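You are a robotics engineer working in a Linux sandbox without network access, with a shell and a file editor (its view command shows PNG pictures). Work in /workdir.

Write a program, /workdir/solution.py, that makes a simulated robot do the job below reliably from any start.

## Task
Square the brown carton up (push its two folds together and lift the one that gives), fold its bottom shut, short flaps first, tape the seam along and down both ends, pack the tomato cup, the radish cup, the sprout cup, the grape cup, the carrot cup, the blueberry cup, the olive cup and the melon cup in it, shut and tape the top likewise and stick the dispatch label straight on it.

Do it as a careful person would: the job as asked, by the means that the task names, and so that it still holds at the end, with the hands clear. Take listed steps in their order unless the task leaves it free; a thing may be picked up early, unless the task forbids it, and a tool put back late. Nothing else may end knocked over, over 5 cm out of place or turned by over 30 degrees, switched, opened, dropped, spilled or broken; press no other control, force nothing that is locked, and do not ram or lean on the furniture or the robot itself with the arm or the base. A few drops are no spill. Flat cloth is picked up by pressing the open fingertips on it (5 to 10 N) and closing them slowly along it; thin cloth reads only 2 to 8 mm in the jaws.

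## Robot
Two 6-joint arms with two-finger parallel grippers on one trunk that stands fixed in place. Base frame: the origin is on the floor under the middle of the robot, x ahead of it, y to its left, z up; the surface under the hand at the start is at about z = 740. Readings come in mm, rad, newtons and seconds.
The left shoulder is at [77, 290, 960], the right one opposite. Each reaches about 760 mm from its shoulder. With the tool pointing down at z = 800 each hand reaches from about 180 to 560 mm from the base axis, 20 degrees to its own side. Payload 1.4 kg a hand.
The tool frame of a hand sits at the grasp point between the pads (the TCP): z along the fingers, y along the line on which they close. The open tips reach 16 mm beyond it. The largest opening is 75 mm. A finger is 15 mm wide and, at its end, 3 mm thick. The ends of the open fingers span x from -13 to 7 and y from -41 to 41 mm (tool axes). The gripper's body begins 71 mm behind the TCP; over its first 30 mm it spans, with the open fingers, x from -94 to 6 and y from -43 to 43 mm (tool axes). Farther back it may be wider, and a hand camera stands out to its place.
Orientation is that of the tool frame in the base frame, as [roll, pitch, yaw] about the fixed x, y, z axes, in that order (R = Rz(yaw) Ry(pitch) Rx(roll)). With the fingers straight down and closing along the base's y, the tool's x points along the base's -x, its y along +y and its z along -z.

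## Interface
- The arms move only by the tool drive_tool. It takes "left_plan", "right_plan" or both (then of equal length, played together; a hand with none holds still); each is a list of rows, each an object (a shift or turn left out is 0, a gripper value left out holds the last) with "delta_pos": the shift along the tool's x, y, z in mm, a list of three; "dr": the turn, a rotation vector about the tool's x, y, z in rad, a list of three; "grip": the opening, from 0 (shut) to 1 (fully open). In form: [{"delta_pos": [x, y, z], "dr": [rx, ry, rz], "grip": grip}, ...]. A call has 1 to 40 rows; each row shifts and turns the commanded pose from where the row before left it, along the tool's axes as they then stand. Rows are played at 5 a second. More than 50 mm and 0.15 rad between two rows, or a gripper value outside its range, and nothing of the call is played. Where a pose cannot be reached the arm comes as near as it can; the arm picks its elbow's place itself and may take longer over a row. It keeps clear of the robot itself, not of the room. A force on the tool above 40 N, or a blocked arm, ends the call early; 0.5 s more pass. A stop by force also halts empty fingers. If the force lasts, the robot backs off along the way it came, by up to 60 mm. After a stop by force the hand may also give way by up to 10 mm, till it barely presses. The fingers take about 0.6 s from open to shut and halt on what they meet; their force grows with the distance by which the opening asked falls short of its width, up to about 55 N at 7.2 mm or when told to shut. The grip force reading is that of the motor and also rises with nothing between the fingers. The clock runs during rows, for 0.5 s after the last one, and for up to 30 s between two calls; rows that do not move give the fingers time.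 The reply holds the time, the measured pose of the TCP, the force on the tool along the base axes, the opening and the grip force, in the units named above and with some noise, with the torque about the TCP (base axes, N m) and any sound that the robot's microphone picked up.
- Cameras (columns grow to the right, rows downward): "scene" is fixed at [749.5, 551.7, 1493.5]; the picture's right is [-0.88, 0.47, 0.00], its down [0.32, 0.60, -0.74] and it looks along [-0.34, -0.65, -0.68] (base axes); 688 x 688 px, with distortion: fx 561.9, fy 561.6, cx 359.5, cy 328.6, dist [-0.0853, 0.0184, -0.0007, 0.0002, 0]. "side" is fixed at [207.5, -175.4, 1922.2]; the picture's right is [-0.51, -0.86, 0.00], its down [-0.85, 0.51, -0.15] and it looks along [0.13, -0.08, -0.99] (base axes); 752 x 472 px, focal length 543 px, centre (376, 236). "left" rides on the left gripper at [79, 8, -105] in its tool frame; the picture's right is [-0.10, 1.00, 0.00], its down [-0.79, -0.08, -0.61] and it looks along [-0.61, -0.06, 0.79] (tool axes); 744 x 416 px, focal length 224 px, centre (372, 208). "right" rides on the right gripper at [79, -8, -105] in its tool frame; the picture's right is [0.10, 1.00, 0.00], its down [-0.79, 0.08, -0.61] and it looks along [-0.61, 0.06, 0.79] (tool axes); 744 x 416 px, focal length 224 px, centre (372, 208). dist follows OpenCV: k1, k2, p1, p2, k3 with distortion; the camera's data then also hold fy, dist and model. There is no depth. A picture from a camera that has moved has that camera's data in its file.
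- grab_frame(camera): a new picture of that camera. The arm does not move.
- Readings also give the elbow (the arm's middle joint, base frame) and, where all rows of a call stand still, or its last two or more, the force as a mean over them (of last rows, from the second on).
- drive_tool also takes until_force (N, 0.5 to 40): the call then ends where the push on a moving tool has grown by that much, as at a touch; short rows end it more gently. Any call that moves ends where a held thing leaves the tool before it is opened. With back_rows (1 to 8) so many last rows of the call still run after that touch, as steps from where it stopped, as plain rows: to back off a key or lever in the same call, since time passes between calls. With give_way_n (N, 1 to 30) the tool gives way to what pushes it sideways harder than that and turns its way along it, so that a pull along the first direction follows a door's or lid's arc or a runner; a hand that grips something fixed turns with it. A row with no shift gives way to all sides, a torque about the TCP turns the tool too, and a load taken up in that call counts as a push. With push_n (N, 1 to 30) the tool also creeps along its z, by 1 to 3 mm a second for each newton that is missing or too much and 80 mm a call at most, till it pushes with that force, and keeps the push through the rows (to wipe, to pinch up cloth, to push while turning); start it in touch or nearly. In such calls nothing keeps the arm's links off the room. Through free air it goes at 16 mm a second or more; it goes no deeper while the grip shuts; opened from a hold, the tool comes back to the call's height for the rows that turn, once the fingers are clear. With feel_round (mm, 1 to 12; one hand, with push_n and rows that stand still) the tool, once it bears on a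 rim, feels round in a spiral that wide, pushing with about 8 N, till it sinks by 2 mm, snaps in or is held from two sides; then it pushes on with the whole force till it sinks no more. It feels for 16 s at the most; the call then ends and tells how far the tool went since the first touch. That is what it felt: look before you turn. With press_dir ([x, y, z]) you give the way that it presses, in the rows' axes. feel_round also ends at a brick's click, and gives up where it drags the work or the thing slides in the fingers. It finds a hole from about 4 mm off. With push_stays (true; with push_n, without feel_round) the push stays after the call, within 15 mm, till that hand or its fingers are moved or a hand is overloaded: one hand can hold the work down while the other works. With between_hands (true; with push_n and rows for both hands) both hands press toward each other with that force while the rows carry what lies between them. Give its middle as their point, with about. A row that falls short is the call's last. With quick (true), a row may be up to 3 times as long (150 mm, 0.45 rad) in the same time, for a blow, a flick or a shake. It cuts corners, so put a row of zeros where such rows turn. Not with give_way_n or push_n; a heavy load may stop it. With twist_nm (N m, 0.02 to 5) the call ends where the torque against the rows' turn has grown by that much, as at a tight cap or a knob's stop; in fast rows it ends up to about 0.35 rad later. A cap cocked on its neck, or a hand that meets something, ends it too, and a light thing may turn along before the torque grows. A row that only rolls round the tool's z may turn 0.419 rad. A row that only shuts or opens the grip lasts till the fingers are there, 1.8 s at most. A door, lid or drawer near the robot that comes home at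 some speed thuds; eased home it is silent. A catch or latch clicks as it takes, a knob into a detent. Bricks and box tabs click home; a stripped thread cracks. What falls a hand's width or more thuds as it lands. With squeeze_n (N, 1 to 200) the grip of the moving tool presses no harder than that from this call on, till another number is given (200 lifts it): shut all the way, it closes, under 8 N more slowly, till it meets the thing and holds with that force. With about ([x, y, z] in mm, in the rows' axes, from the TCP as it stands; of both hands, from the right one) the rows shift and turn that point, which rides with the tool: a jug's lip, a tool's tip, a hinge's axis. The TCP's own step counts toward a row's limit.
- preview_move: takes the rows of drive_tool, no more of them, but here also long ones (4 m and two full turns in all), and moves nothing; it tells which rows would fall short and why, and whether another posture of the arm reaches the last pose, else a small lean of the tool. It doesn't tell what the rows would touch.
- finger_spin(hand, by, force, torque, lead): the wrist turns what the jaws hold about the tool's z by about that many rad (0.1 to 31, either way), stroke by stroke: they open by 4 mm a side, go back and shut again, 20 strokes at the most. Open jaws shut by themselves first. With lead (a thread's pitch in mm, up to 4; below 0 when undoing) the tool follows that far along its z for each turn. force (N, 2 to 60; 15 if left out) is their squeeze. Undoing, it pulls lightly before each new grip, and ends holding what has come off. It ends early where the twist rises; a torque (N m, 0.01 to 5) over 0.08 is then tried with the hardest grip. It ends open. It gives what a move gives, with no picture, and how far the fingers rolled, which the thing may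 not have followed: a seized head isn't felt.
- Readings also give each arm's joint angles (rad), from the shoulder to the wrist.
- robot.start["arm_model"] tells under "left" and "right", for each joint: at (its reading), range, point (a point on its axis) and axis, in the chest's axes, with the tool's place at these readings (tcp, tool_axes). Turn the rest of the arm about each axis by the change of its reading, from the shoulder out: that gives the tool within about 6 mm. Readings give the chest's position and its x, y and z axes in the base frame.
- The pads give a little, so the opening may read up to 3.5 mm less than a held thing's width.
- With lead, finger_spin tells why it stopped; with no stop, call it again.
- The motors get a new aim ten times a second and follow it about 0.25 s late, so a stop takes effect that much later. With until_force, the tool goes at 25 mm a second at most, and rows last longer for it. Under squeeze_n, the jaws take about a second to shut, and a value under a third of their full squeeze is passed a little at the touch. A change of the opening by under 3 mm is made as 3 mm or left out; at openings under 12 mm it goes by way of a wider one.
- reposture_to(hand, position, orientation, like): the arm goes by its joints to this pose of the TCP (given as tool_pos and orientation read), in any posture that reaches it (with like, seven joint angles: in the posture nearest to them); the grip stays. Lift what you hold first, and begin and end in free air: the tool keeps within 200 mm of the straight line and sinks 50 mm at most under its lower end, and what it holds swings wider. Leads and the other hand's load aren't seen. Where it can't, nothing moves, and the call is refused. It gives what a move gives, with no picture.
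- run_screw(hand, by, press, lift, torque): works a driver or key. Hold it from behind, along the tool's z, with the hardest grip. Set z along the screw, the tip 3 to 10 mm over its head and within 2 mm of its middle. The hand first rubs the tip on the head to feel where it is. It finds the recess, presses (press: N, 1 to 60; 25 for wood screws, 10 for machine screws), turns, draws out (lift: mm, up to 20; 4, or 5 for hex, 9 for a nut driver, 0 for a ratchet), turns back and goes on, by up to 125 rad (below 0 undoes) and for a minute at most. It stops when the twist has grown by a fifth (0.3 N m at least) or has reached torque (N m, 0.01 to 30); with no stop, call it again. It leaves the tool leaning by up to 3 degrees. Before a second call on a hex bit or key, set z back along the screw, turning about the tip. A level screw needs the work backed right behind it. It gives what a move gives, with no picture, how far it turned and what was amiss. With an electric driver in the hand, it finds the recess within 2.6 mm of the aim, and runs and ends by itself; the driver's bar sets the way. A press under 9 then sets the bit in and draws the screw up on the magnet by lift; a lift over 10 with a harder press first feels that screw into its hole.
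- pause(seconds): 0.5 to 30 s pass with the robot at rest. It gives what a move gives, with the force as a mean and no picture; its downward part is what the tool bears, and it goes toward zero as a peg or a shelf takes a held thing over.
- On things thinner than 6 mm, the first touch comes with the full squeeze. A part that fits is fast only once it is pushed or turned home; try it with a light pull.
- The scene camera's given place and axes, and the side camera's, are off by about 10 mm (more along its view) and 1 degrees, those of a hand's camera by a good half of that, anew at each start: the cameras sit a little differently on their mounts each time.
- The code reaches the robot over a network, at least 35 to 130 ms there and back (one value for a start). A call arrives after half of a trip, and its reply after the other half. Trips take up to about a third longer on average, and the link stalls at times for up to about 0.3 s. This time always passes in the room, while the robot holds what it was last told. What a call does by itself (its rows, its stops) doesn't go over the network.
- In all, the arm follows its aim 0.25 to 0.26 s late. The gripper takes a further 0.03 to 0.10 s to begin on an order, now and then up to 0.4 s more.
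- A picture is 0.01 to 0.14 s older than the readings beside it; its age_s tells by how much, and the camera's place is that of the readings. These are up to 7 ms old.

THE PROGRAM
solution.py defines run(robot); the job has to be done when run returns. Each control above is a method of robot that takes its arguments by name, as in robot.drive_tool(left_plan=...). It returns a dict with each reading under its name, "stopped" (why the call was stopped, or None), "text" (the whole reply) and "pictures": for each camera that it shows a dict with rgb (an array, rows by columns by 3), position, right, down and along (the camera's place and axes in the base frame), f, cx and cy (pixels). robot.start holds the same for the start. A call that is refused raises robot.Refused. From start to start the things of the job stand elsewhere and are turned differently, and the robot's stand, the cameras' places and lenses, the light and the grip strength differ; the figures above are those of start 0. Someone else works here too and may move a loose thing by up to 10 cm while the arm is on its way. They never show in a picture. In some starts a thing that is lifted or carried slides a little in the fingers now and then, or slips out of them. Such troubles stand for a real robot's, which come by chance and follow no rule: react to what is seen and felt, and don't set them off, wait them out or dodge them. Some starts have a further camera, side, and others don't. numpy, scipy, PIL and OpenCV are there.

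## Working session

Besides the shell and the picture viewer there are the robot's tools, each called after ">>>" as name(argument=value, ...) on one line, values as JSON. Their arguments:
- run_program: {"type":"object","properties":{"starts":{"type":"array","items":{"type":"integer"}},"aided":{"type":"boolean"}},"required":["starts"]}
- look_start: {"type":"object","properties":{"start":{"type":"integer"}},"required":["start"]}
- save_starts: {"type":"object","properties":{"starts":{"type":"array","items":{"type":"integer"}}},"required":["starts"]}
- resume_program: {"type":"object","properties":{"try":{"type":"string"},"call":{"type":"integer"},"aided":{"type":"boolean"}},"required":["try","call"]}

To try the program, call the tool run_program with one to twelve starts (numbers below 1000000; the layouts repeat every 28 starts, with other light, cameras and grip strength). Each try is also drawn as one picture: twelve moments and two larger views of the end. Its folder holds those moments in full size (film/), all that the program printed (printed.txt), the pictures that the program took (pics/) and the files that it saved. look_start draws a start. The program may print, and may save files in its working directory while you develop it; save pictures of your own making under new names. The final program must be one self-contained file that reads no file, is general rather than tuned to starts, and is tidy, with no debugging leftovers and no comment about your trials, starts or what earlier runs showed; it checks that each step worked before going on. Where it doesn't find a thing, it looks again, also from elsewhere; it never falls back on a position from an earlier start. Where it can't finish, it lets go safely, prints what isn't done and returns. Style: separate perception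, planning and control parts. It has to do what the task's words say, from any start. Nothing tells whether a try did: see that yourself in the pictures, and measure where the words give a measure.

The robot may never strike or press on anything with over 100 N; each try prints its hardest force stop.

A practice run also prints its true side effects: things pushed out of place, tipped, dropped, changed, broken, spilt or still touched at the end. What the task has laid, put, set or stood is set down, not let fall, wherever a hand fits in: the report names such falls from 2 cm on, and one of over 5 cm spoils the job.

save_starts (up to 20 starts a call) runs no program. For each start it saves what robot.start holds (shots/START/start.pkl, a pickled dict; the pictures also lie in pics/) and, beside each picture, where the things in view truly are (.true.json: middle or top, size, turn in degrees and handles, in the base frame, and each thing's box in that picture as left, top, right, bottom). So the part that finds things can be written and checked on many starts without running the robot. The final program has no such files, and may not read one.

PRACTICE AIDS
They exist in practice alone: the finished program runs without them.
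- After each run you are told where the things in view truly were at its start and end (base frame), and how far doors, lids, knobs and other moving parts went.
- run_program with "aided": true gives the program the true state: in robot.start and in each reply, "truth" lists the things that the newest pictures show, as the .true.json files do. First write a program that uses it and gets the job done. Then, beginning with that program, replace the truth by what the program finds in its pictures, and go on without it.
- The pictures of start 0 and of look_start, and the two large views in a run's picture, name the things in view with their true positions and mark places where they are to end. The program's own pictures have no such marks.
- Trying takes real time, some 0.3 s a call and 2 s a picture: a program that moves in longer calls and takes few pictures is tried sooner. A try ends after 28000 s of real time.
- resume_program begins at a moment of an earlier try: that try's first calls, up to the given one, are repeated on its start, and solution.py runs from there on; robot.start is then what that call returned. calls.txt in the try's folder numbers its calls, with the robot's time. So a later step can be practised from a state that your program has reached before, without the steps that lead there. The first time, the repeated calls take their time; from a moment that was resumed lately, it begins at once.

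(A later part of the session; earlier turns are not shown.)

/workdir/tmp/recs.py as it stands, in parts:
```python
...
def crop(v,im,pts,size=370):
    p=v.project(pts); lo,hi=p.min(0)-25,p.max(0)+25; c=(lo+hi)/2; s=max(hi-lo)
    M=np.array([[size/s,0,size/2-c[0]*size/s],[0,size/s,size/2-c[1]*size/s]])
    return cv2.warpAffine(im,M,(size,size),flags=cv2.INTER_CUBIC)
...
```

>>> run_program(starts=[366,368,369,370,371,372,373,374,375,376,377,378], aided=false)

```text
start 366: the program ran to its end; ended at 1923 s after 971 calls; force stops 0; side effects: none; picture: runs/143_start366/film.png
truly, at the start (base frame, mm): brown carton middle [335.0, -28.0, 742.0], turned -81.0 degrees; tomato cup middle [340.0, 334.0, 770.0], turned -17.0 degrees; brown carton inside top [293.0, -34.0, 828.0], turned -81.0 degrees; radish cup middle [353.0, -586.0, 770.0], turned -72.0 degrees; sprout cup middle [217.0, 186.0, 770.0], turned 101.0 degrees; grape cup middle [202.0, 384.0, 770.0], turned 81.0 degrees; carrot cup middle [437.0, 227.0, 770.0], turned 170.0 degrees; blueberry cup middle [577.0, 217.0, 770.0], turned -52.0 degrees; olive cup middle [496.0, 331.0, 770.0], turned -179.0 degrees; melon cup middle [512.0, 57.0, 770.0], turned -152.0 degrees; dispatch label middle [474.0, -536.0, 815.0], turned -93.0 degrees; brown carton front bottom flap middle [245.0, -42.0, 742.0], turned to 0.0 degrees (shut 90.0, open 0.0); brown carton left bottom flap middle [242.0, -2.0, 749.0], turned to 0.0 degrees (shut 90.0, open 0.0); brown carton left wall middle [329.0, 12.0, 749.0], turned to 2.0 degrees (shut 90.0, open 0.0); brown carton left top flap middle [415.0, 25.0, 749.0], turned to 0.0 degrees (shut 90.0, open 0.0); brown carton back bottom flap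 middle [271.0, -210.0, 752.0], turned to 0.0 degrees (shut 90.0, open 0.0)
truly, at the end (base frame, mm): brown carton middle [512.0, -80.0, 790.0], turned -83.0 degrees; dispatch label middle [472.0, -86.0, 840.0], turned 7.0 degrees; red tape gun middle [351.0, -394.0, 769.0], turned 10.0 degrees; label feeder middle [499.0, -537.0, 777.0], turned -94.0 degrees
truly, parts that move: brown carton front bottom flap turns from 90 (shut) to 0 (open) degrees: 0 at the start, -4.2 to 90.5 on the way, 90 at the end; brown carton left bottom flap turns from 90 (shut) to 0 (open) degrees: 0 at the start, 0 to 156.8 on the way, 89.7 at the end; brown carton left wall turns from 90 (shut) to 0 (open) degrees: 2 at the start, 2 to 119.2 on the way, 90.7 at the end; brown carton left top flap turns from 90 (shut) to 0 (open) degrees: 0 at the start, -0.8 to 107.3 on the way, 89.7 at the end; brown carton back bottom flap turns from 90 (shut) to 0 (open) degrees: 0 at the start, -8.8 to 90.5 on the way, 90 at the end; brown carton back wall turns from 90 (shut) to 0 (open) degrees: 178 at the start, 45 to 178 on the way, 89.3 at the end; brown carton right bottom flap turns from 90 (shut) to 0 (open) degrees: -0 at the start, -0 to 154.2 on the way, 89.7 at the end; brown carton front top flap turns from 90 (shut) to 0 (open) degrees: 0 at the start, 0 to 90.3 on the way, 90 at the end

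start 368: the program ran to its end; ended at 1916 s after 974 calls; force stops 0; side effects: none; picture: runs/143_start368/film.png
truly, at the start (base frame, mm): brown carton middle [372.0, 69.0, 742.0], turned -72.0 degrees; tomato cup middle [337.0, 268.0, 770.0], turned -91.0 degrees; brown carton inside top [332.0, 56.0, 828.0], turned -72.0 degrees; radish cup middle [393.0, -614.0, 770.0], turned 80.0 degrees; sprout cup middle [598.0, 48.0, 770.0], turned 148.0 degrees; grape cup middle [428.0, 282.0, 770.0], turned -70.0 degrees; carrot cup middle [594.0, 182.0, 770.0], turned 6.0 degrees; blueberry cup middle [533.0, 268.0, 770.0], turned -3.0 degrees; olive cup middle [632.0, -93.0, 770.0], turned 164.0 degrees; melon cup middle [515.0, 412.0, 770.0], turned 177.0 degrees; dispatch label middle [522.0, -605.0, 815.0], turned -103.0 degrees; brown carton back bottom flap middle [339.0, -121.0, 752.0], turned to 0.0 degrees (shut 90.0, open 0.0); brown carton back wall middle [426.0, -92.0, 752.0], turned to 178.0 degrees (shut 90.0, open 0.0); brown carton front bottom flap middle [286.0, 40.0, 742.0], turned to 0.0 degrees (shut 90.0, open 0.0); brown carton back top flap middle [512.0, -64.0, 752.0], turned to 0.0 degrees (shut 90.0, open 0.0); brown carton left bottom flap middle [277.0, 80.0, 749.0], turned to 0.0 degrees (shut 90.0, open 0.0)
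truly, at the end (base frame, mm): brown carton middle [510.0, -84.0, 790.0], turned -84.0 degrees; dispatch label middle [469.0, -85.0, 840.0], turned 6.0 degrees; red tape gun middle [455.0, -441.0, 769.0], turned 10.0 degrees
truly, parts that move: brown carton back bottom flap turns from 90 (shut) to 0 (open) degrees: 0 at the start, -6.8 to 90.4 on the way, 90 at the end; brown carton back wall turns from 90 (shut) to 0 (open) degrees: 178 at the start, 45 to 178 on the way, 89.1 at the end; brown carton front bottom flap turns from 90 (shut) to 0 (open) degrees: 0 at the start, -3.7 to 90.5 on the way, 90 at the end; brown carton back top flap turns from 90 (shut) to 0 (open) degrees: 0 at the start, -3.2 to 90.3 on the way, 90.1 at the end; brown carton left bottom flap turns from 90 (shut) to 0 (open) degrees: 0 at the start, 0 to 153.8 on the way, 89.7 at the end; brown carton left wall turns from 90 (shut) to 0 (open) degrees: 2 at the start, 2 to 121.4 on the way, 90.9 at the end; brown carton left top flap turns from 90 (shut) to 0 (open) degrees: 0 at the start, -1.2 to 107.3 on the way, 89.8 at the end; brown carton front top flap turns from 90 (shut) to 0 (open) degrees: 0 at the start, -0.1 to 90.3 on the way, 90.1 at the end
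Trouble: the tape gun has slipped out of the right hand

start 369: the program ran to its end; ended at 2235 s after 1117 calls; force stops 0; side effects: none; picture: runs/143_start369/film.png
truly, at the start (base frame, mm): brown carton middle [366.0, 57.0, 742.0], turned -105.0 degrees; tomato cup middle [211.0, 199.0, 770.0], turned -89.0 degrees; brown carton inside top [325.0, 68.0, 828.0], turned -105.0 degrees; radish cup middle [240.0, -665.0, 770.0], turned -138.0 degrees; sprout cup middle [317.0, 260.0, 770.0], turned 127.0 degrees; grape cup middle [232.0, 356.0, 770.0], turned 128.0 degrees; carrot cup middle [565.0, -39.0, 770.0], turned -180.0 degrees; blueberry cup middle [604.0, 282.0, 770.0], turned 138.0 degrees; olive cup middle [500.0, 235.0, 770.0], turned 29.0 degrees; melon cup middle [632.0, 164.0, 770.0], turned 107.0 degrees; dispatch label middle [389.0, -623.0, 815.0], turned -72.0 degrees; brown carton back wall middle [322.0, -107.0, 752.0], turned to 178.0 degrees (shut 90.0, open 0.0); brown carton back bottom flap middle [234.0, -84.0, 752.0], turned to 0.0 degrees (shut 90.0, open 0.0); brown carton back top flap middle [410.0, -131.0, 752.0], turned to 0.0 degrees (shut 90.0, open 0.0); brown carton front bottom flap middle [278.0, 80.0, 742.0], turned to 0.0 degrees (shut 90.0, open 0.0); brown carton front top flap middle [454.0, 33.0, 742.0], turned to 0.0 degrees (shut 90.0, open 0.0)
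truly, at the end (base frame, mm): brown carton middle [514.0, -76.0, 790.0], turned -82.0 degrees; dispatch label middle [476.0, -77.0, 840.0], turned 8.0 degrees; red tape gun middle [353.0, -441.0, 769.0], turned 11.0 degrees; label feeder middle [414.0, -615.0, 777.0], turned -72.0 degrees
truly, parts that move: brown carton back wall turns from 90 (shut) to 0 (open) degrees: 178 at the start, 45 to 178 on the way, 89.1 at the end; brown carton back bottom flap turns from 90 (shut) to 0 (open) degrees: 0 at the start, -8.8 to 90.4 on the way, 90 at the end; brown carton back top flap turns from 90 (shut) to 0 (open) degrees: 0 at the start, -17.8 to 90.3 on the way, 90 at the end; brown carton front bottom flap turns from 90 (shut) to 0 (open) degrees: 0 at the start, -2.4 to 90.6 on the way, 90 at the end; brown carton front top flap turns from 90 (shut) to 0 (open) degrees: 0 at the start, -18.9 to 90.3 on the way, 90 at the end; brown carton left bottom flap turns from 90 (shut) to 0 (open) degrees: 0 at the start, 0 to 159.1 on the way, 89.7 at the end; brown carton left wall turns from 90 (shut) to 0 (open) degrees: 2 at the start, 2 to 120.1 on the way, 90.9 at the end; brown carton left top flap turns from 90 (shut) to 0 (open) degrees: 0 at the start, 0 to 107.3 on the way, 89.7 at the end
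Trouble: the carrot has slipped out of the left hand
Trouble: the carton does not give way

start 370: the program ran to its end; ended at 665 s after 336 calls; force stops 0; side effects: none; picture: runs/143_start370/film.png
truly, at the start (base frame, mm): brown carton middle [361.0, -87.0, 742.0], turned -87.0 degrees; tomato cup middle [366.0, 153.0, 770.0], turned 28.0 degrees; brown carton inside top [319.0, -89.0, 828.0], turned -87.0 degrees; radish cup middle [345.0, -699.0, 770.0], turned -45.0 degrees; sprout cup middle [366.0, 324.0, 770.0], turned 116.0 degrees; grape cup middle [507.0, 254.0, 770.0], turned -99.0 degrees; carrot cup middle [658.0, 9.0, 770.0], turned 137.0 degrees; blueberry cup middle [714.0, 200.0, 770.0], turned 132.0 degrees; olive cup middle [701.0, 111.0, 770.0], turned 71.0 degrees; melon cup middle [567.0, 117.0, 770.0], turned -6.0 degrees; dispatch label middle [519.0, -643.0, 815.0], turned -85.0 degrees; brown carton front bottom flap middle [270.0, -92.0, 742.0], turned to 0.0 degrees (shut 90.0, open 0.0); brown carton back bottom flap middle [279.0, -262.0, 752.0], turned to 0.0 degrees (shut 90.0, open 0.0); brown carton back wall middle [370.0, -257.0, 752.0], turned to 178.0 degrees (shut 90.0, open 0.0); brown carton left bottom flap middle [271.0, -52.0, 749.0], turned to 0.0 degrees (shut 90.0, open 0.0); brown carton left wall middle [359.0, -47.0, 749.0], turned to 2.0 degrees (shut 90.0, open 0.0)
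truly, at the end (base frame, mm): brown carton middle [323.0, -88.0, 874.0], turned -88.0 degrees; tomato cup middle [473.0, 377.0, 770.0], turned 19.0 degrees; brown carton inside top [409.0, -85.0, 916.0], turned -88.0 degrees; radish cup middle [345.0, -699.0, 770.0], turned -45.0 degrees; sprout cup middle [366.0, 324.0, 770.0], turned 116.0 degrees; grape cup middle [507.0, 254.0, 770.0], turned -99.0 degrees; carrot cup middle [658.0, 9.0, 770.0], turned 137.0 degrees; blueberry cup middle [714.0, 200.0, 770.0], turned 132.0 degrees; olive cup middle [701.0, 111.0, 770.0], turned 71.0 degrees; melon cup middle [598.0, 202.0, 770.0], turned 3.0 degrees; dispatch label middle [519.0, -643.0, 815.0], turned -85.0 degrees
truly, parts that move: brown carton front bottom flap turns from 90 (shut) to 0 (open) degrees: 0 at the start, -5.7 to 90.6 on the way, 53.5 at the end; brown carton back bottom flap turns from 90 (shut) to 0 (open) degrees: 0 at the start, -8.5 to 90.4 on the way, 52.8 at the end; brown carton back wall turns from 90 (shut) to 0 (open) degrees: 178 at the start, 45 to 178 on the way, 88.2 at the end; brown carton left bottom flap turns from 90 (shut) to 0 (open) degrees: 0 at the start, 0 to 154.3 on the way, 93.7 at the end; brown carton left wall turns from 90 (shut) to 0 (open) degrees: 2 at the start, 2 to 118.5 on the way, 91.8 at the end; brown carton left top flap turns from 90 (shut) to 0 (open) degrees: 0 at the start, 0 to 3.2 on the way, 1.1 at the end; brown carton front top flap turns from 90 (shut) to 0 (open) degrees: 0 at the start, 0 to 0.1 on the way, 0.1 at the end; brown carton back top flap turns from 90 (shut) to 0 (open) degrees: 0 at the start, -0.1 to 0 on the way, -0.1 at the end
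Trouble: the tape gun has slipped out of the right hand
Trouble: a pose is out of the right arm's reach
Trouble: a pose is out of the right arm's reach
Trouble: a pose is out of the right arm's reach
Trouble: the tape gun does not get to its place
Trouble: a pose is out of the right arm's reach
Trouble: a pose is out of the right arm's reach
Trouble: a pose is out of the right arm's reach
Trouble: the tape gun does not get to its place
Trouble: a pose is out of the right arm's reach
Trouble: a pose is out of the right arm's reach
Trouble: a pose is out of the right arm's reach
Trouble: the tape gun does not get to its place
Stopped: the tape is not along the seam and down the end. Not done: shut and tape its bottom, turn it over, pack the cups, shut and tape its top, put the tape gun back, stick the label on.

start 371: the program ran to its end; ended at 1964 s after 992 calls; force stops 0; side effects: none; picture: runs/143_start371/film.png
truly, at the start (base frame, mm): brown carton middle [433.0, 85.0, 742.0], turned -88.0 degrees; tomato cup middle [454.0, 291.0, 770.0], turned -24.0 degrees; brown carton inside top [391.0, 84.0, 828.0], turned -88.0 degrees; radish cup middle [301.0, -511.0, 770.0], turned 147.0 degrees; sprout cup middle [309.0, 308.0, 770.0], turned 41.0 degrees; grape cup middle [739.0, 357.0, 770.0], turned -164.0 degrees; carrot cup middle [420.0, 378.0, 770.0], turned 70.0 degrees; blueberry cup middle [635.0, 218.0, 770.0], turned -166.0 degrees; olive cup middle [609.0, 304.0, 770.0], turned 56.0 degrees; melon cup middle [724.0, 228.0, 770.0], turned -132.0 degrees; dispatch label middle [490.0, -489.0, 815.0], turned -86.0 degrees; brown carton back bottom flap middle [348.0, -88.0, 752.0], turned to 0.0 degrees (shut 90.0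, open 0.0); brown carton front bottom flap middle [342.0, 82.0, 742.0], turned to 0.0 degrees (shut 90.0, open 0.0); brown carton back wall middle [440.0, -85.0, 752.0], turned to 178.0 degrees (shut 90.0, open 0.0); brown carton left bottom flap middle [344.0, 122.0, 749.0], turned to 0.0 degrees (shut 90.0, open 0.0); brown carton left wall middle [431.0, 125.0, 749.0], turned to 2.0 degrees (shut 90.0, open 0.0)
truly, at the end (base frame, mm): brown carton middle [519.0, -78.0, 790.0], turned -84.0 degrees; dispatch label middle [478.0, -81.0, 840.0], turned 5.0 degrees; key fob middle [305.0, -895.0, 748.0], turned -78.0 degrees; label feeder middle [516.0, -487.0, 777.0], turned -86.0 degrees
truly, parts that move: brown carton back bottom flap turns from 90 (shut) to 0 (open) degrees: 0 at the start, -7.7 to 90.4 on the way, 90 at the end; brown carton front bottom flap turns from 90 (shut) to 0 (open) degrees: 0 at the start, -6.6 to 90.3 on the way, 90 at the end; brown carton back wall turns from 90 (shut) to 0 (open) degrees: 178 at the start, 45 to 178 on the way, 89.6 at the end; brown carton left bottom flap turns from 90 (shut) to 0 (open) degrees: 0 at the start, 0 to 160.3 on the way, 89.7 at the end; brown carton left wall turns from 90 (shut) to 0 (open) degrees: 2 at the start, 2 to 119.9 on the way, 90.4 at the end; brown carton left top flap turns from 90 (shut) to 0 (open) degrees: 0 at the start, -1.2 to 107.3 on the way, 89.7 at the end; brown carton front top flap turns from 90 (shut) to 0 (open) degrees: 0 at the start, 0 to 90.3 on the way, 90 at the end; brown carton back top flap turns from 90 (shut) to 0 (open) degrees: 0 at the start, -3.2 to 90.3 on the way, 90 at the end
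Trouble: stopped in row 1 (left hand): the arm was blocked (hand on something outside)

start 372: the program ran to its end; ended at 1937 s after 937 calls; force stops 0; side effects: none; picture: runs/143_start372/film.png
truly, at the start (base frame, mm): brown carton middle [409.0, 49.0, 742.0], turned -76.0 degrees; tomato cup middle [371.0, 306.0, 770.0], turned -105.0 degrees; brown carton inside top [368.0, 39.0, 828.0], turned -76.0 degrees; radish cup middle [346.0, -505.0, 770.0], turned 162.0 degrees; sprout cup middle [265.0, 454.0, 770.0], turned 172.0 degrees; grape cup middle [276.0, 249.0, 770.0], turned 7.0 degrees; carrot cup middle [493.0, 305.0, 770.0], turned 127.0 degrees; blueberry cup middle [439.0, 463.0, 770.0], turned 61.0 degrees; olive cup middle [611.0, -8.0, 770.0], turned -152.0 degrees; melon cup middle [704.0, 359.0, 770.0], turned -4.0 degrees; dispatch label middle [513.0, -480.0, 815.0], turned -88.0 degrees; red tape gun middle [404.0, -341.0, 769.0], turned 10.0 degrees; brown carton left bottom flap middle [314.0, 66.0, 749.0], turned to 0.0 degrees (shut 90.0, open 0.0); label feeder middle [539.0, -479.0, 777.0], turned -88.0 degrees; brown carton left wall middle [399.0, 88.0, 749.0], turned to 2.0 degrees (shut 90.0, open 0.0); brown carton right bottom flap middle [376.0, -176.0, 745.0], turned to -0.0 degrees (shut 90.0, open 0.0)
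truly, at the end (base frame, mm): brown carton middle [527.0, -93.0, 790.0], turned -87.0 degrees; dispatch label middle [486.0, -88.0, 840.0], turned 4.0 degrees; key fob middle [255.0, -895.0, 748.0], turned -78.0 degrees; red tape gun middle [405.0, -342.0, 769.0], turned 10.0 degrees
truly, parts that move: brown carton left bottom flap turns from 90 (shut) to 0 (open) degrees: 0 at the start, 0 to 154.6 on the way, 89.7 at the end; brown carton left wall turns from 90 (shut) to 0 (open) degrees: 2 at the start, 2 to 121.5 on the way, 89.4 at the end; brown carton right bottom flap turns from 90 (shut) to 0 (open) degrees: -0 at the start, -0 to 152 on the way, 89.7 at the end; brown carton back bottom flap turns from 90 (shut) to 0 (open) degrees: 0 at the start, -8.5 to 90.4 on the way, 90 at the end; brown carton right wall turns from 90 (shut) to 0 (open) degrees: 2 at the start, 2 to 135 on the way, 89.4 at the end; brown carton left top flap turns from 90 (shut) to 0 (open) degrees: 0 at the start, -0.4 to 105.7 on the way, 89.9 at the end; brown carton front bottom flap turns from 90 (shut) to 0 (open) degrees: 0 at the start, -1.8 to 90.5 on the way, 90.1 at the end; brown carton front top flap turns from 90 (shut) to 0 (open) degrees: 0 at the start, 0 to 90.3 on the way, 90 at the end

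start 373: the program ran to its end; ended at 856 s after 393 calls; force stops 0; side effects: none; picture: runs/143_start373/film.png
truly, at the start (base frame, mm): tomato cup middle [482.0, 371.0, 770.0], turned 51.0 degrees; brown carton inside top [419.0, 79.0, 828.0], turned -113.0 degrees; radish cup middle [332.0, -514.0, 770.0], turned -168.0 degrees; sprout cup middle [376.0, 298.0, 770.0], turned -93.0 degrees; grape cup middle [384.0, 392.0, 770.0], turned 114.0 degrees; carrot cup middle [576.0, 261.0, 770.0], turned 0.0 degrees; blueberry cup middle [666.0, 238.0, 770.0], turned -51.0 degrees; olive cup middle [629.0, 66.0, 770.0], turned -99.0 degrees; melon cup middle [755.0, 394.0, 770.0], turned -133.0 degrees; dispatch label middle [603.0, -493.0, 815.0], turned -119.0 degrees; brown carton back bottom flap middle [308.0, -58.0, 752.0], turned to 0.0 degrees (shut 90.0, open 0.0); brown carton right bottom flap middle [296.0, -97.0, 745.0], turned to -0.0 degrees (shut 90.0, open 0.0); brown carton back wall middle [392.0, -94.0, 752.0], turned to 178.0 degrees (shut 90.0, open 0.0); brown carton front bottom flap middle [374.0, 98.0, 742.0], turned to 0.0 degrees (shut 90.0, open 0.0); brown carton back top flap middle [476.0, -129.0, 752.0], turned to 0.0 degrees (shut 90.0, open 0.0); brown carton left bottom flap middle [393.0, 134.0, 749.0], turned to 0.0 degrees (shut 90.0, open 0.0)
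truly, at the end (base frame, mm): brown carton middle [501.0, -102.0, 786.0], turned 123.0 degrees; tomato cup middle [482.0, 371.0, 770.0], turned 51.0 degrees; brown carton inside top [582.0, -49.0, 779.0], turned 123.0 degrees; radish cup middle [332.0, -514.0, 770.0], turned -168.0 degrees; sprout cup middle [376.0, 298.0, 770.0], turned -93.0 degrees; grape cup middle [384.0, 392.0, 770.0], turned 114.0 degrees; carrot cup middle [576.0, 261.0, 770.0], turned 0.0 degrees; blueberry cup middle [666.0, 238.0, 770.0], turned -51.0 degrees; olive cup middle [649.0, 28.0, 770.0], turned -104.0 degrees; melon cup middle [755.0, 394.0, 770.0], turned -133.0 degrees; dispatch label middle [603.0, -493.0, 815.0], turned -119.0 degrees; red tape gun middle [469.0, -443.0, 769.0], turned 56.0 degrees; key fob middle [305.0, -895.0, 748.0], turned -78.0 degrees
truly, parts that move: brown carton back bottom flap turns from 90 (shut) to 0 (open) degrees: 0 at the start, -9.7 to 90.5 on the way, 90.3 at the end; brown carton right bottom flap turns from 90 (shut) to 0 (open) degrees: -0 at the start, -0 to 157.3 on the way, 92.5 at the end; brown carton back wall turns from 90 (shut) to 0 (open) degrees: 178 at the start, 45 to 178 on the way, 88.7 at the end; brown carton front bottom flap turns from 90 (shut) to 0 (open) degrees: 0 at the start, -6.7 to 90.6 on the way, 90.3 at the end; brown carton back top flap turns from 90 (shut) to 0 (open) degrees: 0 at the start, 0 to 0.3 on the way, 0.2 at the end; brown carton left bottom flap turns from 90 (shut) to 0 (open) degrees: 0 at the start, 0 to 155.7 on the way, 91.2 at the end; brown carton left wall turns from 90 (shut) to 0 (open) degrees: 2 at the start, 2 to 119.5 on the way, 91.3 at the end; brown carton left top flap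 turns from 90 (shut) to 0 (open) degrees: 0 at the start, 0 to 3.7 on the way, 1.3 at the end
Stopped: the carton is not as it should be. Not done: turn it over, pack the cups, shut and tape its top, put the tape gun back, stick the label on.

start 374: the program ran to its end; ended at 1898 s after 944 calls; force stops 0; side effects: none; picture: runs/143_start374/film.png
truly, at the start (base frame, mm): brown carton middle [485.0, 65.0, 742.0], turned -90.0 degrees; tomato cup middle [374.0, 297.0, 770.0], turned 28.0 degrees; brown carton inside top [443.0, 65.0, 828.0], turned -90.0 degrees; radish cup middle [534.0, -580.0, 770.0], turned 1.0 degrees; sprout cup middle [373.0, 399.0, 770.0], turned 3.0 degrees; grape cup middle [672.0, 159.0, 770.0], turned 95.0 degrees; carrot cup middle [452.0, 387.0, 770.0], turned 155.0 degrees; blueberry cup middle [649.0, 358.0, 770.0], turned -7.0 degrees; olive cup middle [700.0, 28.0, 770.0], turned -163.0 degrees; melon cup middle [806.0, 327.0, 770.0], turned -148.0 degrees; dispatch label middle [560.0, -475.0, 815.0], turned -90.0 degrees; brown carton back bottom flap middle [394.0, -105.0, 752.0], turned to 0.0 degrees (shut 90.0, open 0.0); brown carton back wall middle [485.0, -105.0, 752.0], turned to 178.0 degrees (shut 90.0, open 0.0); brown carton front bottom flap middle [394.0, 65.0, 742.0], turned to 0.0 degrees (shut 90.0, open 0.0); brown carton left bottom flap middle [398.0, 105.0, 749.0], turned to 0.0 degrees (shut 90.0, open 0.0); brown carton back top flap middle [576.0, -105.0, 752.0], turned to 0.0 degrees (shut 90.0, open 0.0)
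truly, at the end (base frame, mm): brown carton middle [520.0, -78.0, 790.0], turned -84.0 degrees; dispatch label middle [481.0, -79.0, 840.0], turned 6.0 degrees
truly, parts that move: brown carton back bottom flap turns from 90 (shut) to 0 (open) degrees: 0 at the start, -8.7 to 90.4 on the way, 90 at the end; brown carton back wall turns from 90 (shut) to 0 (open) degrees: 178 at the start, 45 to 178 on the way, 89.3 at the end; brown carton front bottom flap turns from 90 (shut) to 0 (open) degrees: 0 at the start, -5.1 to 90.5 on the way, 90 at the end; brown carton left bottom flap turns from 90 (shut) to 0 (open) degrees: 0 at the start, 0 to 152.9 on the way, 89.7 at the end; brown carton back top flap turns from 90 (shut) to 0 (open) degrees: 0 at the start, -2.4 to 90.3 on the way, 90.1 at the end; brown carton left wall turns from 90 (shut) to 0 (open) degrees: 2 at the start, 2 to 122.8 on the way, 90.7 at the end; brown carton left top flap turns from 90 (shut) to 0 (open) degrees: 0 at the start, -0.5 to 107.3 on the way, 89.8 at the end; brown carton front top flap turns from 90 (shut) to 0 (open) degrees: 0 at the start, 0 to 90.3 on the way, 90 at the end

start 375: the program ran to its end; ended at 1893 s after 955 calls; force stops 0; side effects: none; picture: runs/143_start375/film.png
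truly, at the start (base frame, mm): brown carton middle [435.0, 65.0, 742.0], turned -90.0 degrees; tomato cup middle [408.0, 251.0, 770.0], turned 72.0 degrees; brown carton inside top [393.0, 65.0, 828.0], turned -90.0 degrees; radish cup middle [323.0, -532.0, 770.0], turned 174.0 degrees; sprout cup middle [404.0, 373.0, 770.0], turned 97.0 degrees; grape cup middle [504.0, 273.0, 770.0], turned 157.0 degrees; carrot cup middle [660.0, 352.0, 770.0], turned 110.0 degrees; blueberry cup middle [569.0, 384.0, 770.0], turned 164.0 degrees; olive cup middle [620.0, 210.0, 770.0], turned -94.0 degrees; melon cup middle [778.0, 278.0, 770.0], turned -145.0 degrees; dispatch label middle [510.0, -475.0, 815.0], turned -90.0 degrees; brown carton back bottom flap middle [344.0, -105.0, 752.0], turned to 0.0 degrees (shut 90.0, open 0.0); brown carton front bottom flap middle [344.0, 65.0, 742.0], turned to 0.0 degrees (shut 90.0, open 0.0); brown carton left bottom flap middle [348.0, 105.0, 749.0], turned to 0.0 degrees (shut 90.0, open 0.0); brown carton back wall middle [435.0, -105.0, 752.0], turned to 178.0 degrees (shut 90.0, open 0.0); brown carton left wall middle [435.0, 105.0, 749.0], turned to 2.0 degrees (shut 90.0, open 0.0)
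truly, at the end (base frame, mm): brown carton middle [523.0, -80.0, 790.0], turned -86.0 degrees; dispatch label middle [480.0, -83.0, 840.0], turned 5.0 degrees; key fob middle [305.0, -895.0, 748.0], turned -78.0 degrees
truly, parts that move: brown carton back bottom flap turns from 90 (shut) to 0 (open) degrees: 0 at the start, -9.7 to 90.3 on the way, 90 at the end; brown carton front bottom flap turns from 90 (shut) to 0 (open) degrees: 0 at the start, -1.2 to 90.6 on the way, 90 at the end; brown carton left bottom flap turns from 90 (shut) to 0 (open) degrees: 0 at the start, 0 to 152.2 on the way, 89.7 at the end; brown carton back wall turns from 90 (shut) to 0 (open) degrees: 178 at the start, 45 to 178 on the way, 89.8 at the end; brown carton left wall turns from 90 (shut) to 0 (open) degrees: 2 at the start, 2 to 119.7 on the way, 90.2 at the end; brown carton left top flap turns from 90 (shut) to 0 (open) degrees: 0 at the start, -0.2 to 107.3 on the way, 89.7 at the end; brown carton front top flap turns from 90 (shut) to 0 (open) degrees: 0 at the start, 0 to 90.3 on the way, 89.9 at the end; brown carton right bottom flap turns from 90 (shut) to 0 (open) degrees: -0 at the start, -0 to 155.1 on the way, 89.7 at the end
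Trouble: the tomato has slipped out of the left hand

start 376: the program ran to its end; ended at 2180 s after 1104 calls; force stops 0; side effects: none; picture: runs/143_start376/film.png
truly, at the start (base frame, mm): brown carton middle [380.0, -8.0, 742.0], turned -83.0 degrees; tomato cup middle [366.0, 197.0, 770.0], turned 55.0 degrees; brown carton inside top [339.0, -13.0, 828.0], turned -83.0 degrees; radish cup middle [343.0, -566.0, 770.0], turned -57.0 degrees; sprout cup middle [380.0, 369.0, 770.0], turned -176.0 degrees; grape cup middle [516.0, 225.0, 770.0], turned 151.0 degrees; carrot cup middle [597.0, 56.0, 770.0], turned -44.0 degrees; blueberry cup middle [586.0, 312.0, 770.0], turned 161.0 degrees; olive cup middle [475.0, 363.0, 770.0], turned -5.0 degrees; melon cup middle [676.0, 226.0, 770.0], turned 137.0 degrees; dispatch label middle [551.0, -536.0, 815.0], turned -84.0 degrees; brown carton front bottom flap middle [290.0, -19.0, 742.0], turned to 0.0 degrees (shut 90.0, open 0.0); brown carton left bottom flap middle [289.0, 21.0, 749.0], turned to 0.0 degrees (shut 90.0, open 0.0); brown carton back bottom flap middle [312.0, -188.0, 752.0], turned to 0.0 degrees (shut 90.0, open 0.0); brown carton left wall middle [375.0, 32.0, 749.0], turned to 2.0 degrees (shut 90.0, open 0.0); brown carton back wall middle [402.0, -176.0, 752.0], turned to 178.0 degrees (shut 90.0, open 0.0)
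truly, at the end (base frame, mm): brown carton middle [520.0, -80.0, 790.0], turned -85.0 degrees; dispatch label middle [481.0, -78.0, 840.0], turned 5.0 degrees; red tape gun middle [453.0, -392.0, 769.0], turned 10.0 degrees
truly, parts that move: brown carton front bottom flap turns from 90 (shut) to 0 (open) degrees: 0 at the start, -2.1 to 90.5 on the way, 90 at the end; brown carton left bottom flap turns from 90 (shut) to 0 (open) degrees: 0 at the start, 0 to 157 on the way, 89.7 at the end; brown carton back bottom flap turns from 90 (shut) to 0 (open) degrees: 0 at the start, -9.7 to 90.5 on the way, 90 at the end; brown carton left wall turns from 90 (shut) to 0 (open) degrees: 2 at the start, 2 to 122.4 on the way, 90.6 at the end; brown carton back wall turns from 90 (shut) to 0 (open) degrees: 178 at the start, 45 to 178 on the way, 89.4 at the end; brown carton left top flap turns from 90 (shut) to 0 (open) degrees: 0 at the start, -1.4 to 107.3 on the way, 89.8 at the end; brown carton front top flap turns from 90 (shut) to 0 (open) degrees: 0 at the start, 0 to 90.3 on the way, 90.1 at the end; brown carton right bottom flap turns from 90 (shut) to 0 (open) degrees: -0 at the start, -0 to 153 on the way, 89.8 at the end
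Trouble: the tape gun has slid in the fingers

start 377: the program ran to its end; ended at 2033 s after 989 calls; force stops 0; side effects: none; picture: runs/143_start377/film.png
truly, at the start (base frame, mm): brown carton middle [335.0, 65.0, 742.0], turned -90.0 degrees; tomato cup middle [226.0, 351.0, 770.0], turned -24.0 degrees; brown carton inside top [293.0, 65.0, 828.0], turned -90.0 degrees; radish cup middle [275.0, -515.0, 770.0], turned 91.0 degrees; sprout cup middle [516.0, 184.0, 770.0], turned -35.0 degrees; grape cup middle [370.0, 261.0, 770.0], turned -164.0 degrees; carrot cup middle [389.0, 447.0, 770.0], turned -98.0 degrees; blueberry cup middle [536.0, 405.0, 770.0], turned -47.0 degrees; olive cup middle [553.0, 101.0, 770.0], turned 94.0 degrees; melon cup middle [624.0, 394.0, 770.0], turned -179.0 degrees; dispatch label middle [410.0, -475.0, 815.0], turned -90.0 degrees; brown carton back bottom flap middle [244.0, -105.0, 752.0], turned to 0.0 degrees (shut 90.0, open 0.0); brown carton left wall middle [335.0, 105.0, 749.0], turned to 2.0 degrees (shut 90.0, open 0.0); brown carton back wall middle [335.0, -105.0, 752.0], turned to 178.0 degrees (shut 90.0, open 0.0); brown carton left bottom flap middle [248.0, 105.0, 749.0], turned to 0.0 degrees (shut 90.0, open 0.0); brown carton left top flap middle [422.0, 105.0, 749.0], turned to 0.0 degrees (shut 90.0, open 0.0)
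truly, at the end (base frame, mm): brown carton middle [517.0, -79.0, 790.0], turned -82.0 degrees; dispatch label middle [475.0, -78.0, 840.0], turned 8.0 degrees; label feeder middle [436.0, -475.0, 777.0], turned -90.0 degrees; red tape gun middle [356.0, -345.0, 769.0], turned 9.0 degrees; key fob middle [205.0, -895.0, 748.0], turned -78.0 degrees
truly, parts that move: brown carton back bottom flap turns from 90 (shut) to 0 (open) degrees: 0 at the start, -10.5 to 90.4 on the way, 90 at the end; brown carton left wall turns from 90 (shut) to 0 (open) degrees: 2 at the start, 2 to 117.3 on the way, 90.6 at the end; brown carton back wall turns from 90 (shut) to 0 (open) degrees: 178 at the start, 45 to 178 on the way, 89.4 at the end; brown carton left bottom flap turns from 90 (shut) to 0 (open) degrees: 0 at the start, 0 to 158.2 on the way, 89.7 at the end; brown carton left top flap turns from 90 (shut) to 0 (open) degrees: 0 at the start, -1.1 to 107.3 on the way, 89.7 at the end; brown carton front bottom flap turns from 90 (shut) to 0 (open) degrees: 0 at the start, -7 to 90.4 on the way, 90 at the end; brown carton back top flap turns from 90 (shut) to 0 (open) degrees: 0 at the start, -3.7 to 90.3 on the way, 90 at the end; brown carton front top flap turns from 90 (shut) to 0 (open) degrees: 0 at the start, 0 to 90.3 on the way, 90 at the end
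Trouble: the olive has slipped out of the left hand

start 378: the program ran to its end; ended at 1958 s after 985 calls; force stops 0; side effects: none; picture: runs/143_start378/film.png
truly, at the start (base frame, mm): tomato cup middle [322.0, 164.0, 770.0], turned -125.0 degrees; brown carton inside top [380.0, -28.0, 828.0], turned -87.0 degrees; radish cup middle [345.0, -678.0, 770.0], turned 64.0 degrees; sprout cup middle [429.0, 283.0, 770.0], turned -127.0 degrees; grape cup middle [609.0, 172.0, 770.0], turned 0.0 degrees; carrot cup middle [658.0, 94.0, 770.0], turned 22.0 degrees; blueberry cup middle [474.0, 153.0, 770.0], turned -14.0 degrees; olive cup middle [524.0, 340.0, 770.0], turned -138.0 degrees; melon cup middle [634.0, -96.0, 770.0], turned 47.0 degrees; dispatch label middle [493.0, -660.0, 815.0], turned -93.0 degrees; brown carton left bottom flap middle [333.0, 10.0, 749.0], turned to 0.0 degrees (shut 90.0, open 0.0); brown carton back bottom flap middle [339.0, -200.0, 752.0], turned to 0.0 degrees (shut 90.0, open 0.0); brown carton left wall middle [421.0, 14.0, 749.0], turned to 2.0 degrees (shut 90.0, open 0.0); brown carton front bottom flap middle [331.0, -30.0, 742.0], turned to 0.0 degrees (shut 90.0, open 0.0); brown carton right bottom flap middle [345.0, -240.0, 745.0], turned to -0.0 degrees (shut 90.0, open 0.0); brown carton back wall middle [430.0, -196.0, 752.0], turned to 178.0 degrees (shut 90.0, open 0.0)
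truly, at the end (base frame, mm): brown carton middle [512.0, -79.0, 790.0], turned -83.0 degrees; dispatch label middle [469.0, -79.0, 841.0], turned 7.0 degrees; red tape gun middle [454.0, -496.0, 769.0], turned 10.0 degrees
truly, parts that move: brown carton left bottom flap turns from 90 (shut) to 0 (open) degrees: 0 at the start, 0 to 156.9 on the way, 89.7 at the end; brown carton back bottom flap turns from 90 (shut) to 0 (open) degrees: 0 at the start, -8.5 to 90.4 on the way, 90 at the end; brown carton left wall turns from 90 (shut) to 0 (open) degrees: 2 at the start, 2 to 117.7 on the way, 90.7 at the end; brown carton front bottom flap turns from 90 (shut) to 0 (open) degrees: 0 at the start, -2.8 to 90.5 on the way, 90 at the end; brown carton right bottom flap turns from 90 (shut) to 0 (open) degrees: -0 at the start, -0 to 152.8 on the way, 89.7 at the end; brown carton back wall turns from 90 (shut) to 0 (open) degrees: 178 at the start, 45 to 178 on the way, 89.3 at the end; brown carton right wall turns from 90 (shut) to 0 (open) degrees: 2 at the start, 2 to 135 on the way, 90.7 at the end; brown carton left top flap turns from 90 (shut) to 0 (open) degrees: 0 at the start, -1.1 to 107.3 on the way, 89.7 at the end
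Trouble: the tape gun has slipped out of the right hand
```

```bash
cd /workdir; ls runs/143_start370 runs/143_start370/pics | head -20; ls runs/143_start370/pics | wc -l; ls runs/143_start370/pics | tail -32 | tr '\n' ' '; tail -62 runs/143_start370/calls.txt | cut -c1-150 | head -40; cat tmp/sheet.py
```

```text
runs/143_start370:
calls.txt
film
film.png
pics
printed.txt
solution.py

runs/143_start370/pics:
000_left.json
000_left.png
000_right.json
000_right.png
000_scene.json
000_scene.png
000_side.json
000_side.png
004_scene.json
004_scene.png
005_side.json
226
343_right.json 343_right.png 345_right.json 345_right.png 347_left.json 347_left.png 349_right.json 349_right.png 350_scene.json 350_scene.png 351_side.json 351_side.png 353_right.json 353_right.png 355_right.json 355_right.png 357_right.json 357_right.png 359_right.json 359_right.png 361_right.json 361_right.png 363_right.json 363_right.png 365_left.json 365_left.png 367_right.json 367_right.png 368_scene.json 368_scene.png 369_side.json 369_side.png 275 557.1 s grab_frame
276 557.2 s grab_frame
277 557.3 s grab_frame
278 563.3 s drive_tool
279 563.4 s grab_frame
280 569.4 s drive_tool
281 569.4 s grab_frame
282 571.3 s drive_tool
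283 571.4 s grab_frame
284 573.2 s drive_tool
285 573.2 s grab_frame
286 575.1 s drive_tool
287 575.2 s grab_frame
288 577.0 s drive_tool
289 577.1 s grab_frame
290 578.9 s drive_tool
291 579.0 s grab_frame
292 581.0 s drive_tool
293 581.1 s grab_frame
294 589.9 s drive_tool
295 590.7 s drive_tool
296 590.8 s grab_frame
297 590.9 s grab_frame
298 591.0 s grab_frame
299 600.7 s drive_tool
300 600.8 s grab_frame
301 602.7 s drive_tool
302 602.8 s grab_frame
303 604.6 s drive_tool
304 604.7 s grab_frame
305 606.6 s drive_tool
306 606.7 s grab_frame
307 608.6 s drive_tool
308 608.6 s grab_frame
309 610.6 s drive_tool
310 610.7 s grab_frame
311 612.6 s drive_tool
312 612.7 s grab_frame
313 621.4 s drive_tool
314 621.5 s grab_frame
import sys, glob
from PIL import Image, ImageDraw
d='runs/'+sys.argv[1]+'/pics/'; lo,hi=int(sys.argv[2]),int(sys.argv[3]); cams=sys.argv[4].split(','); n=int(sys.argv[5]) if len(sys.argv)>5 else 3
fs=[f for f in sorted(glob.glob(d+'*.png'),key=lambda f:int(f.split('/')[-1].split('_')[0])) if lo<=int(f.split('/')[-1].split('_')[0])<=hi and f[:-4].split('_')[-1] in cams]
W=1350//n; H=W*416//744
im=Image.new('RGB',(W*n,H*((len(fs)+n-1)//n)))
for i,f in enumerate(fs):
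    t=Image.open(f).convert('RGB'); t.thumbnail((W,H)); ImageDraw.Draw(t).text((3,3),f.split('/')[-1][:-4],fill='yellow'); im.paste(t,((i%n)*W,(i//n)*H))
im.save('tmp/m.png'); print(len(fs))
```

View /workdir/runs/143_start370/film.png

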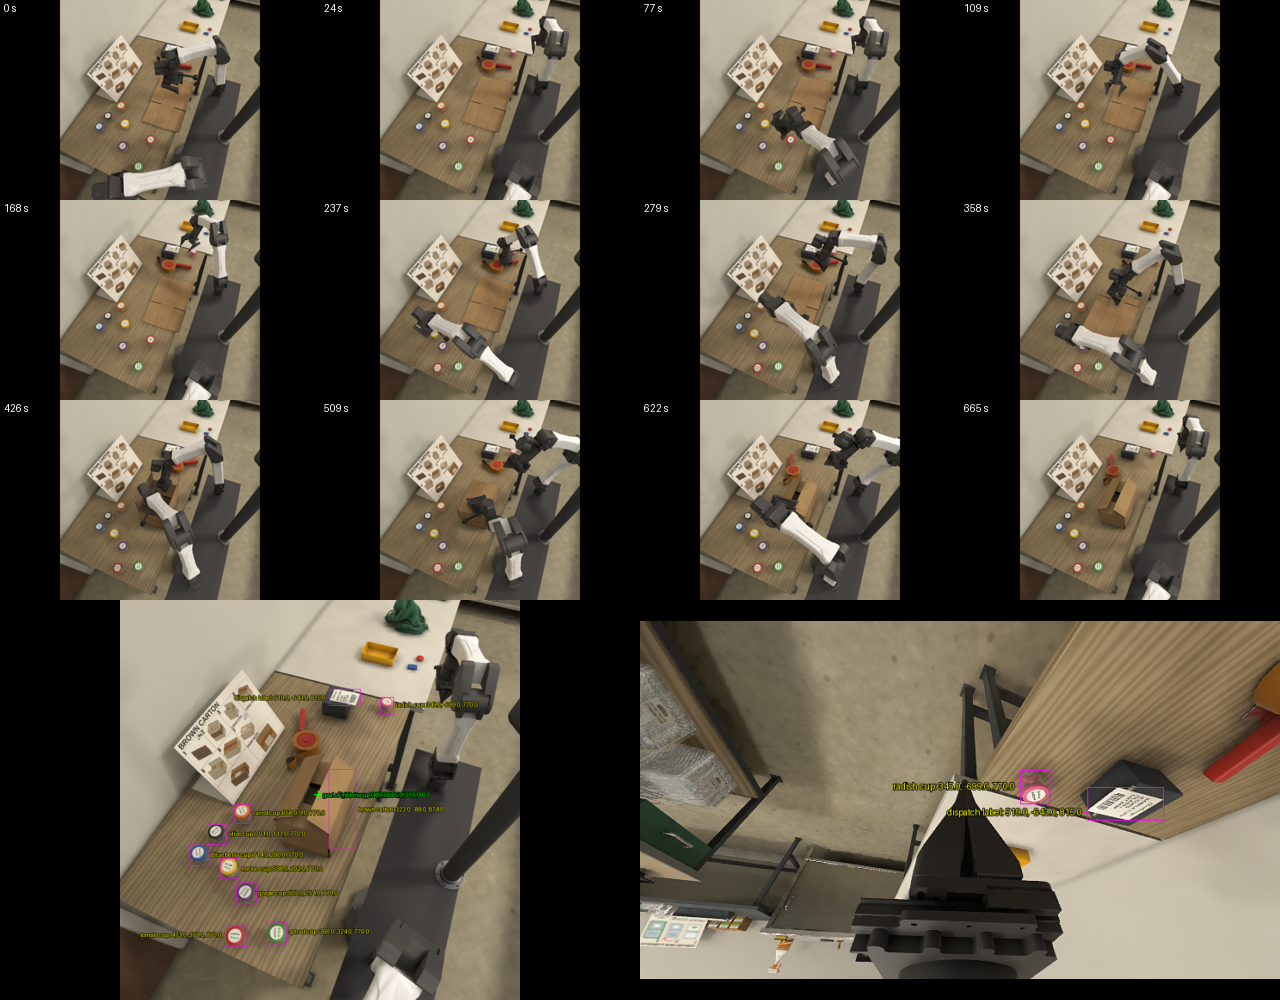

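```bash
cd /workdir && python3 - <<'EOF'
from PIL import Image
d='runs/143_start370/pics/'
a=Image.open(d+'368_scene.png').convert('RGB').crop((180,120,480,400)).resize((480,448))
b=Image.open(d+'361_right.png').convert('RGB')
im=Image.new('RGB',(480+744,448)); im.paste(a,(0,0)); im.paste(b,(480,0)); im.save('tmp/m.png')
EOF
sed -n '/def take_gun/,/def leave_gun/p' src/72_handling.py;  sed -n '/def leave_gun/,/^$/p' src/72_handling.py; bash tmp/show.sh handiest_grip gun_grip within_wrist; grep -n "_GRIP" src/52_grips.py
```

```text
    def take_gun(self, *grips, goal=None):
        """Takes the gun by the handiest of the grips, with a view to where it is to go. Gives that grip."""
        for attempt in range(7):
            before = self.world.gun
            places = [G for G in (self.eyes.gun(), goal) if G is not None]
            kin, room = self.arms.kin["right"], self.arms.room("right").without("gun")
            sure = attempt and gap(before, places[0])[0] < 8
            grip = handiest_grip(kin, room, grips, places)
            try:
                if places[0][2, 2] < 0.5:
                    _, grip, tipping = plan_gun_roll(kin, self.world, room, places[0])
                    if self.lift_gun(grip, sure):
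                        self.leave_gun(tipping, grip)
                elif self.lift_gun(grip, sure):
                    return grip
            except Slip as slip:
                print("Trouble:", slip)
        raise Trouble("the tape gun does not stay in the fingers")

    def leave_gun(self, G, grip):
    def leave_gun(self, G, grip):
        arms, hand, T = self.arms, "right", G @ grip
        arms.travel(hand, shifted(T, Z * 90), pace=0.6)
        arms.move(hand, shifted(T, Z * 15), T, step=15)
        arms.let_go(hand, 52)
        self.world.left("tape gun", G)
        arms.move(hand, backed(T, 70), shifted(backed(T, 70), Z * 40))
# 52_grips.py
def handiest_grip(kin, room, grips, places):
    """The grip that suits the gun best at all of the places. A slanted one is for a gun that has fallen into a corner."""
    def trouble(grip):
        beyond_reach = any(kin.slack(within_wrist(kin, G @ grip)) < 0.03 for G in places)
        return max(0.5, *(gun_strain(kin, room, G @ grip) for G in places)) + 3 * beyond_reach + 0.3 * (grip[2, 2] > -0.99)

    return min(grips, key=trouble)
# 52_grips.py
def within_wrist(kin, T):
    """A grip from above, turned a little if the wrist is at its end. The thing turns along as the fingers shut."""
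    return max((pose(turn(Z, angle) @ T[:3, :3], T[:3, 3]) for angle in (0, -3, 3, -6, 6)), key=lambda T: min(kin.slack(T), 0.06))
190:CARRY_GRIP = pose(axes_zy(-Z, Y), [15, 0, 0])
191:TAPING_GRIP = pose(axes_zy(-Z, -Y), [40, 0, 0])
192:SLANTED_GRIPS = [pose(turn(Y, -20) @ axes_zy(-Z, Y * side)) for side in (1, -1)]
214:        values += [1 + world.overhang(apply(lying, GUN_BALLS[:, :3])) / 50, gun_strain(kin, room, lying @ CARRY_GRIP),
242:    balls = [placed(G, GUN_BALLS)] + [placed(G @ grip, hand_balls("right", 52)) for grip in (CARRY_GRIP, TAPING_GRIP)]
256:        values = [gun_strain(kin, room, G @ grip) for grip in (CARRY_GRIP, TAPING_GRIP)]
```

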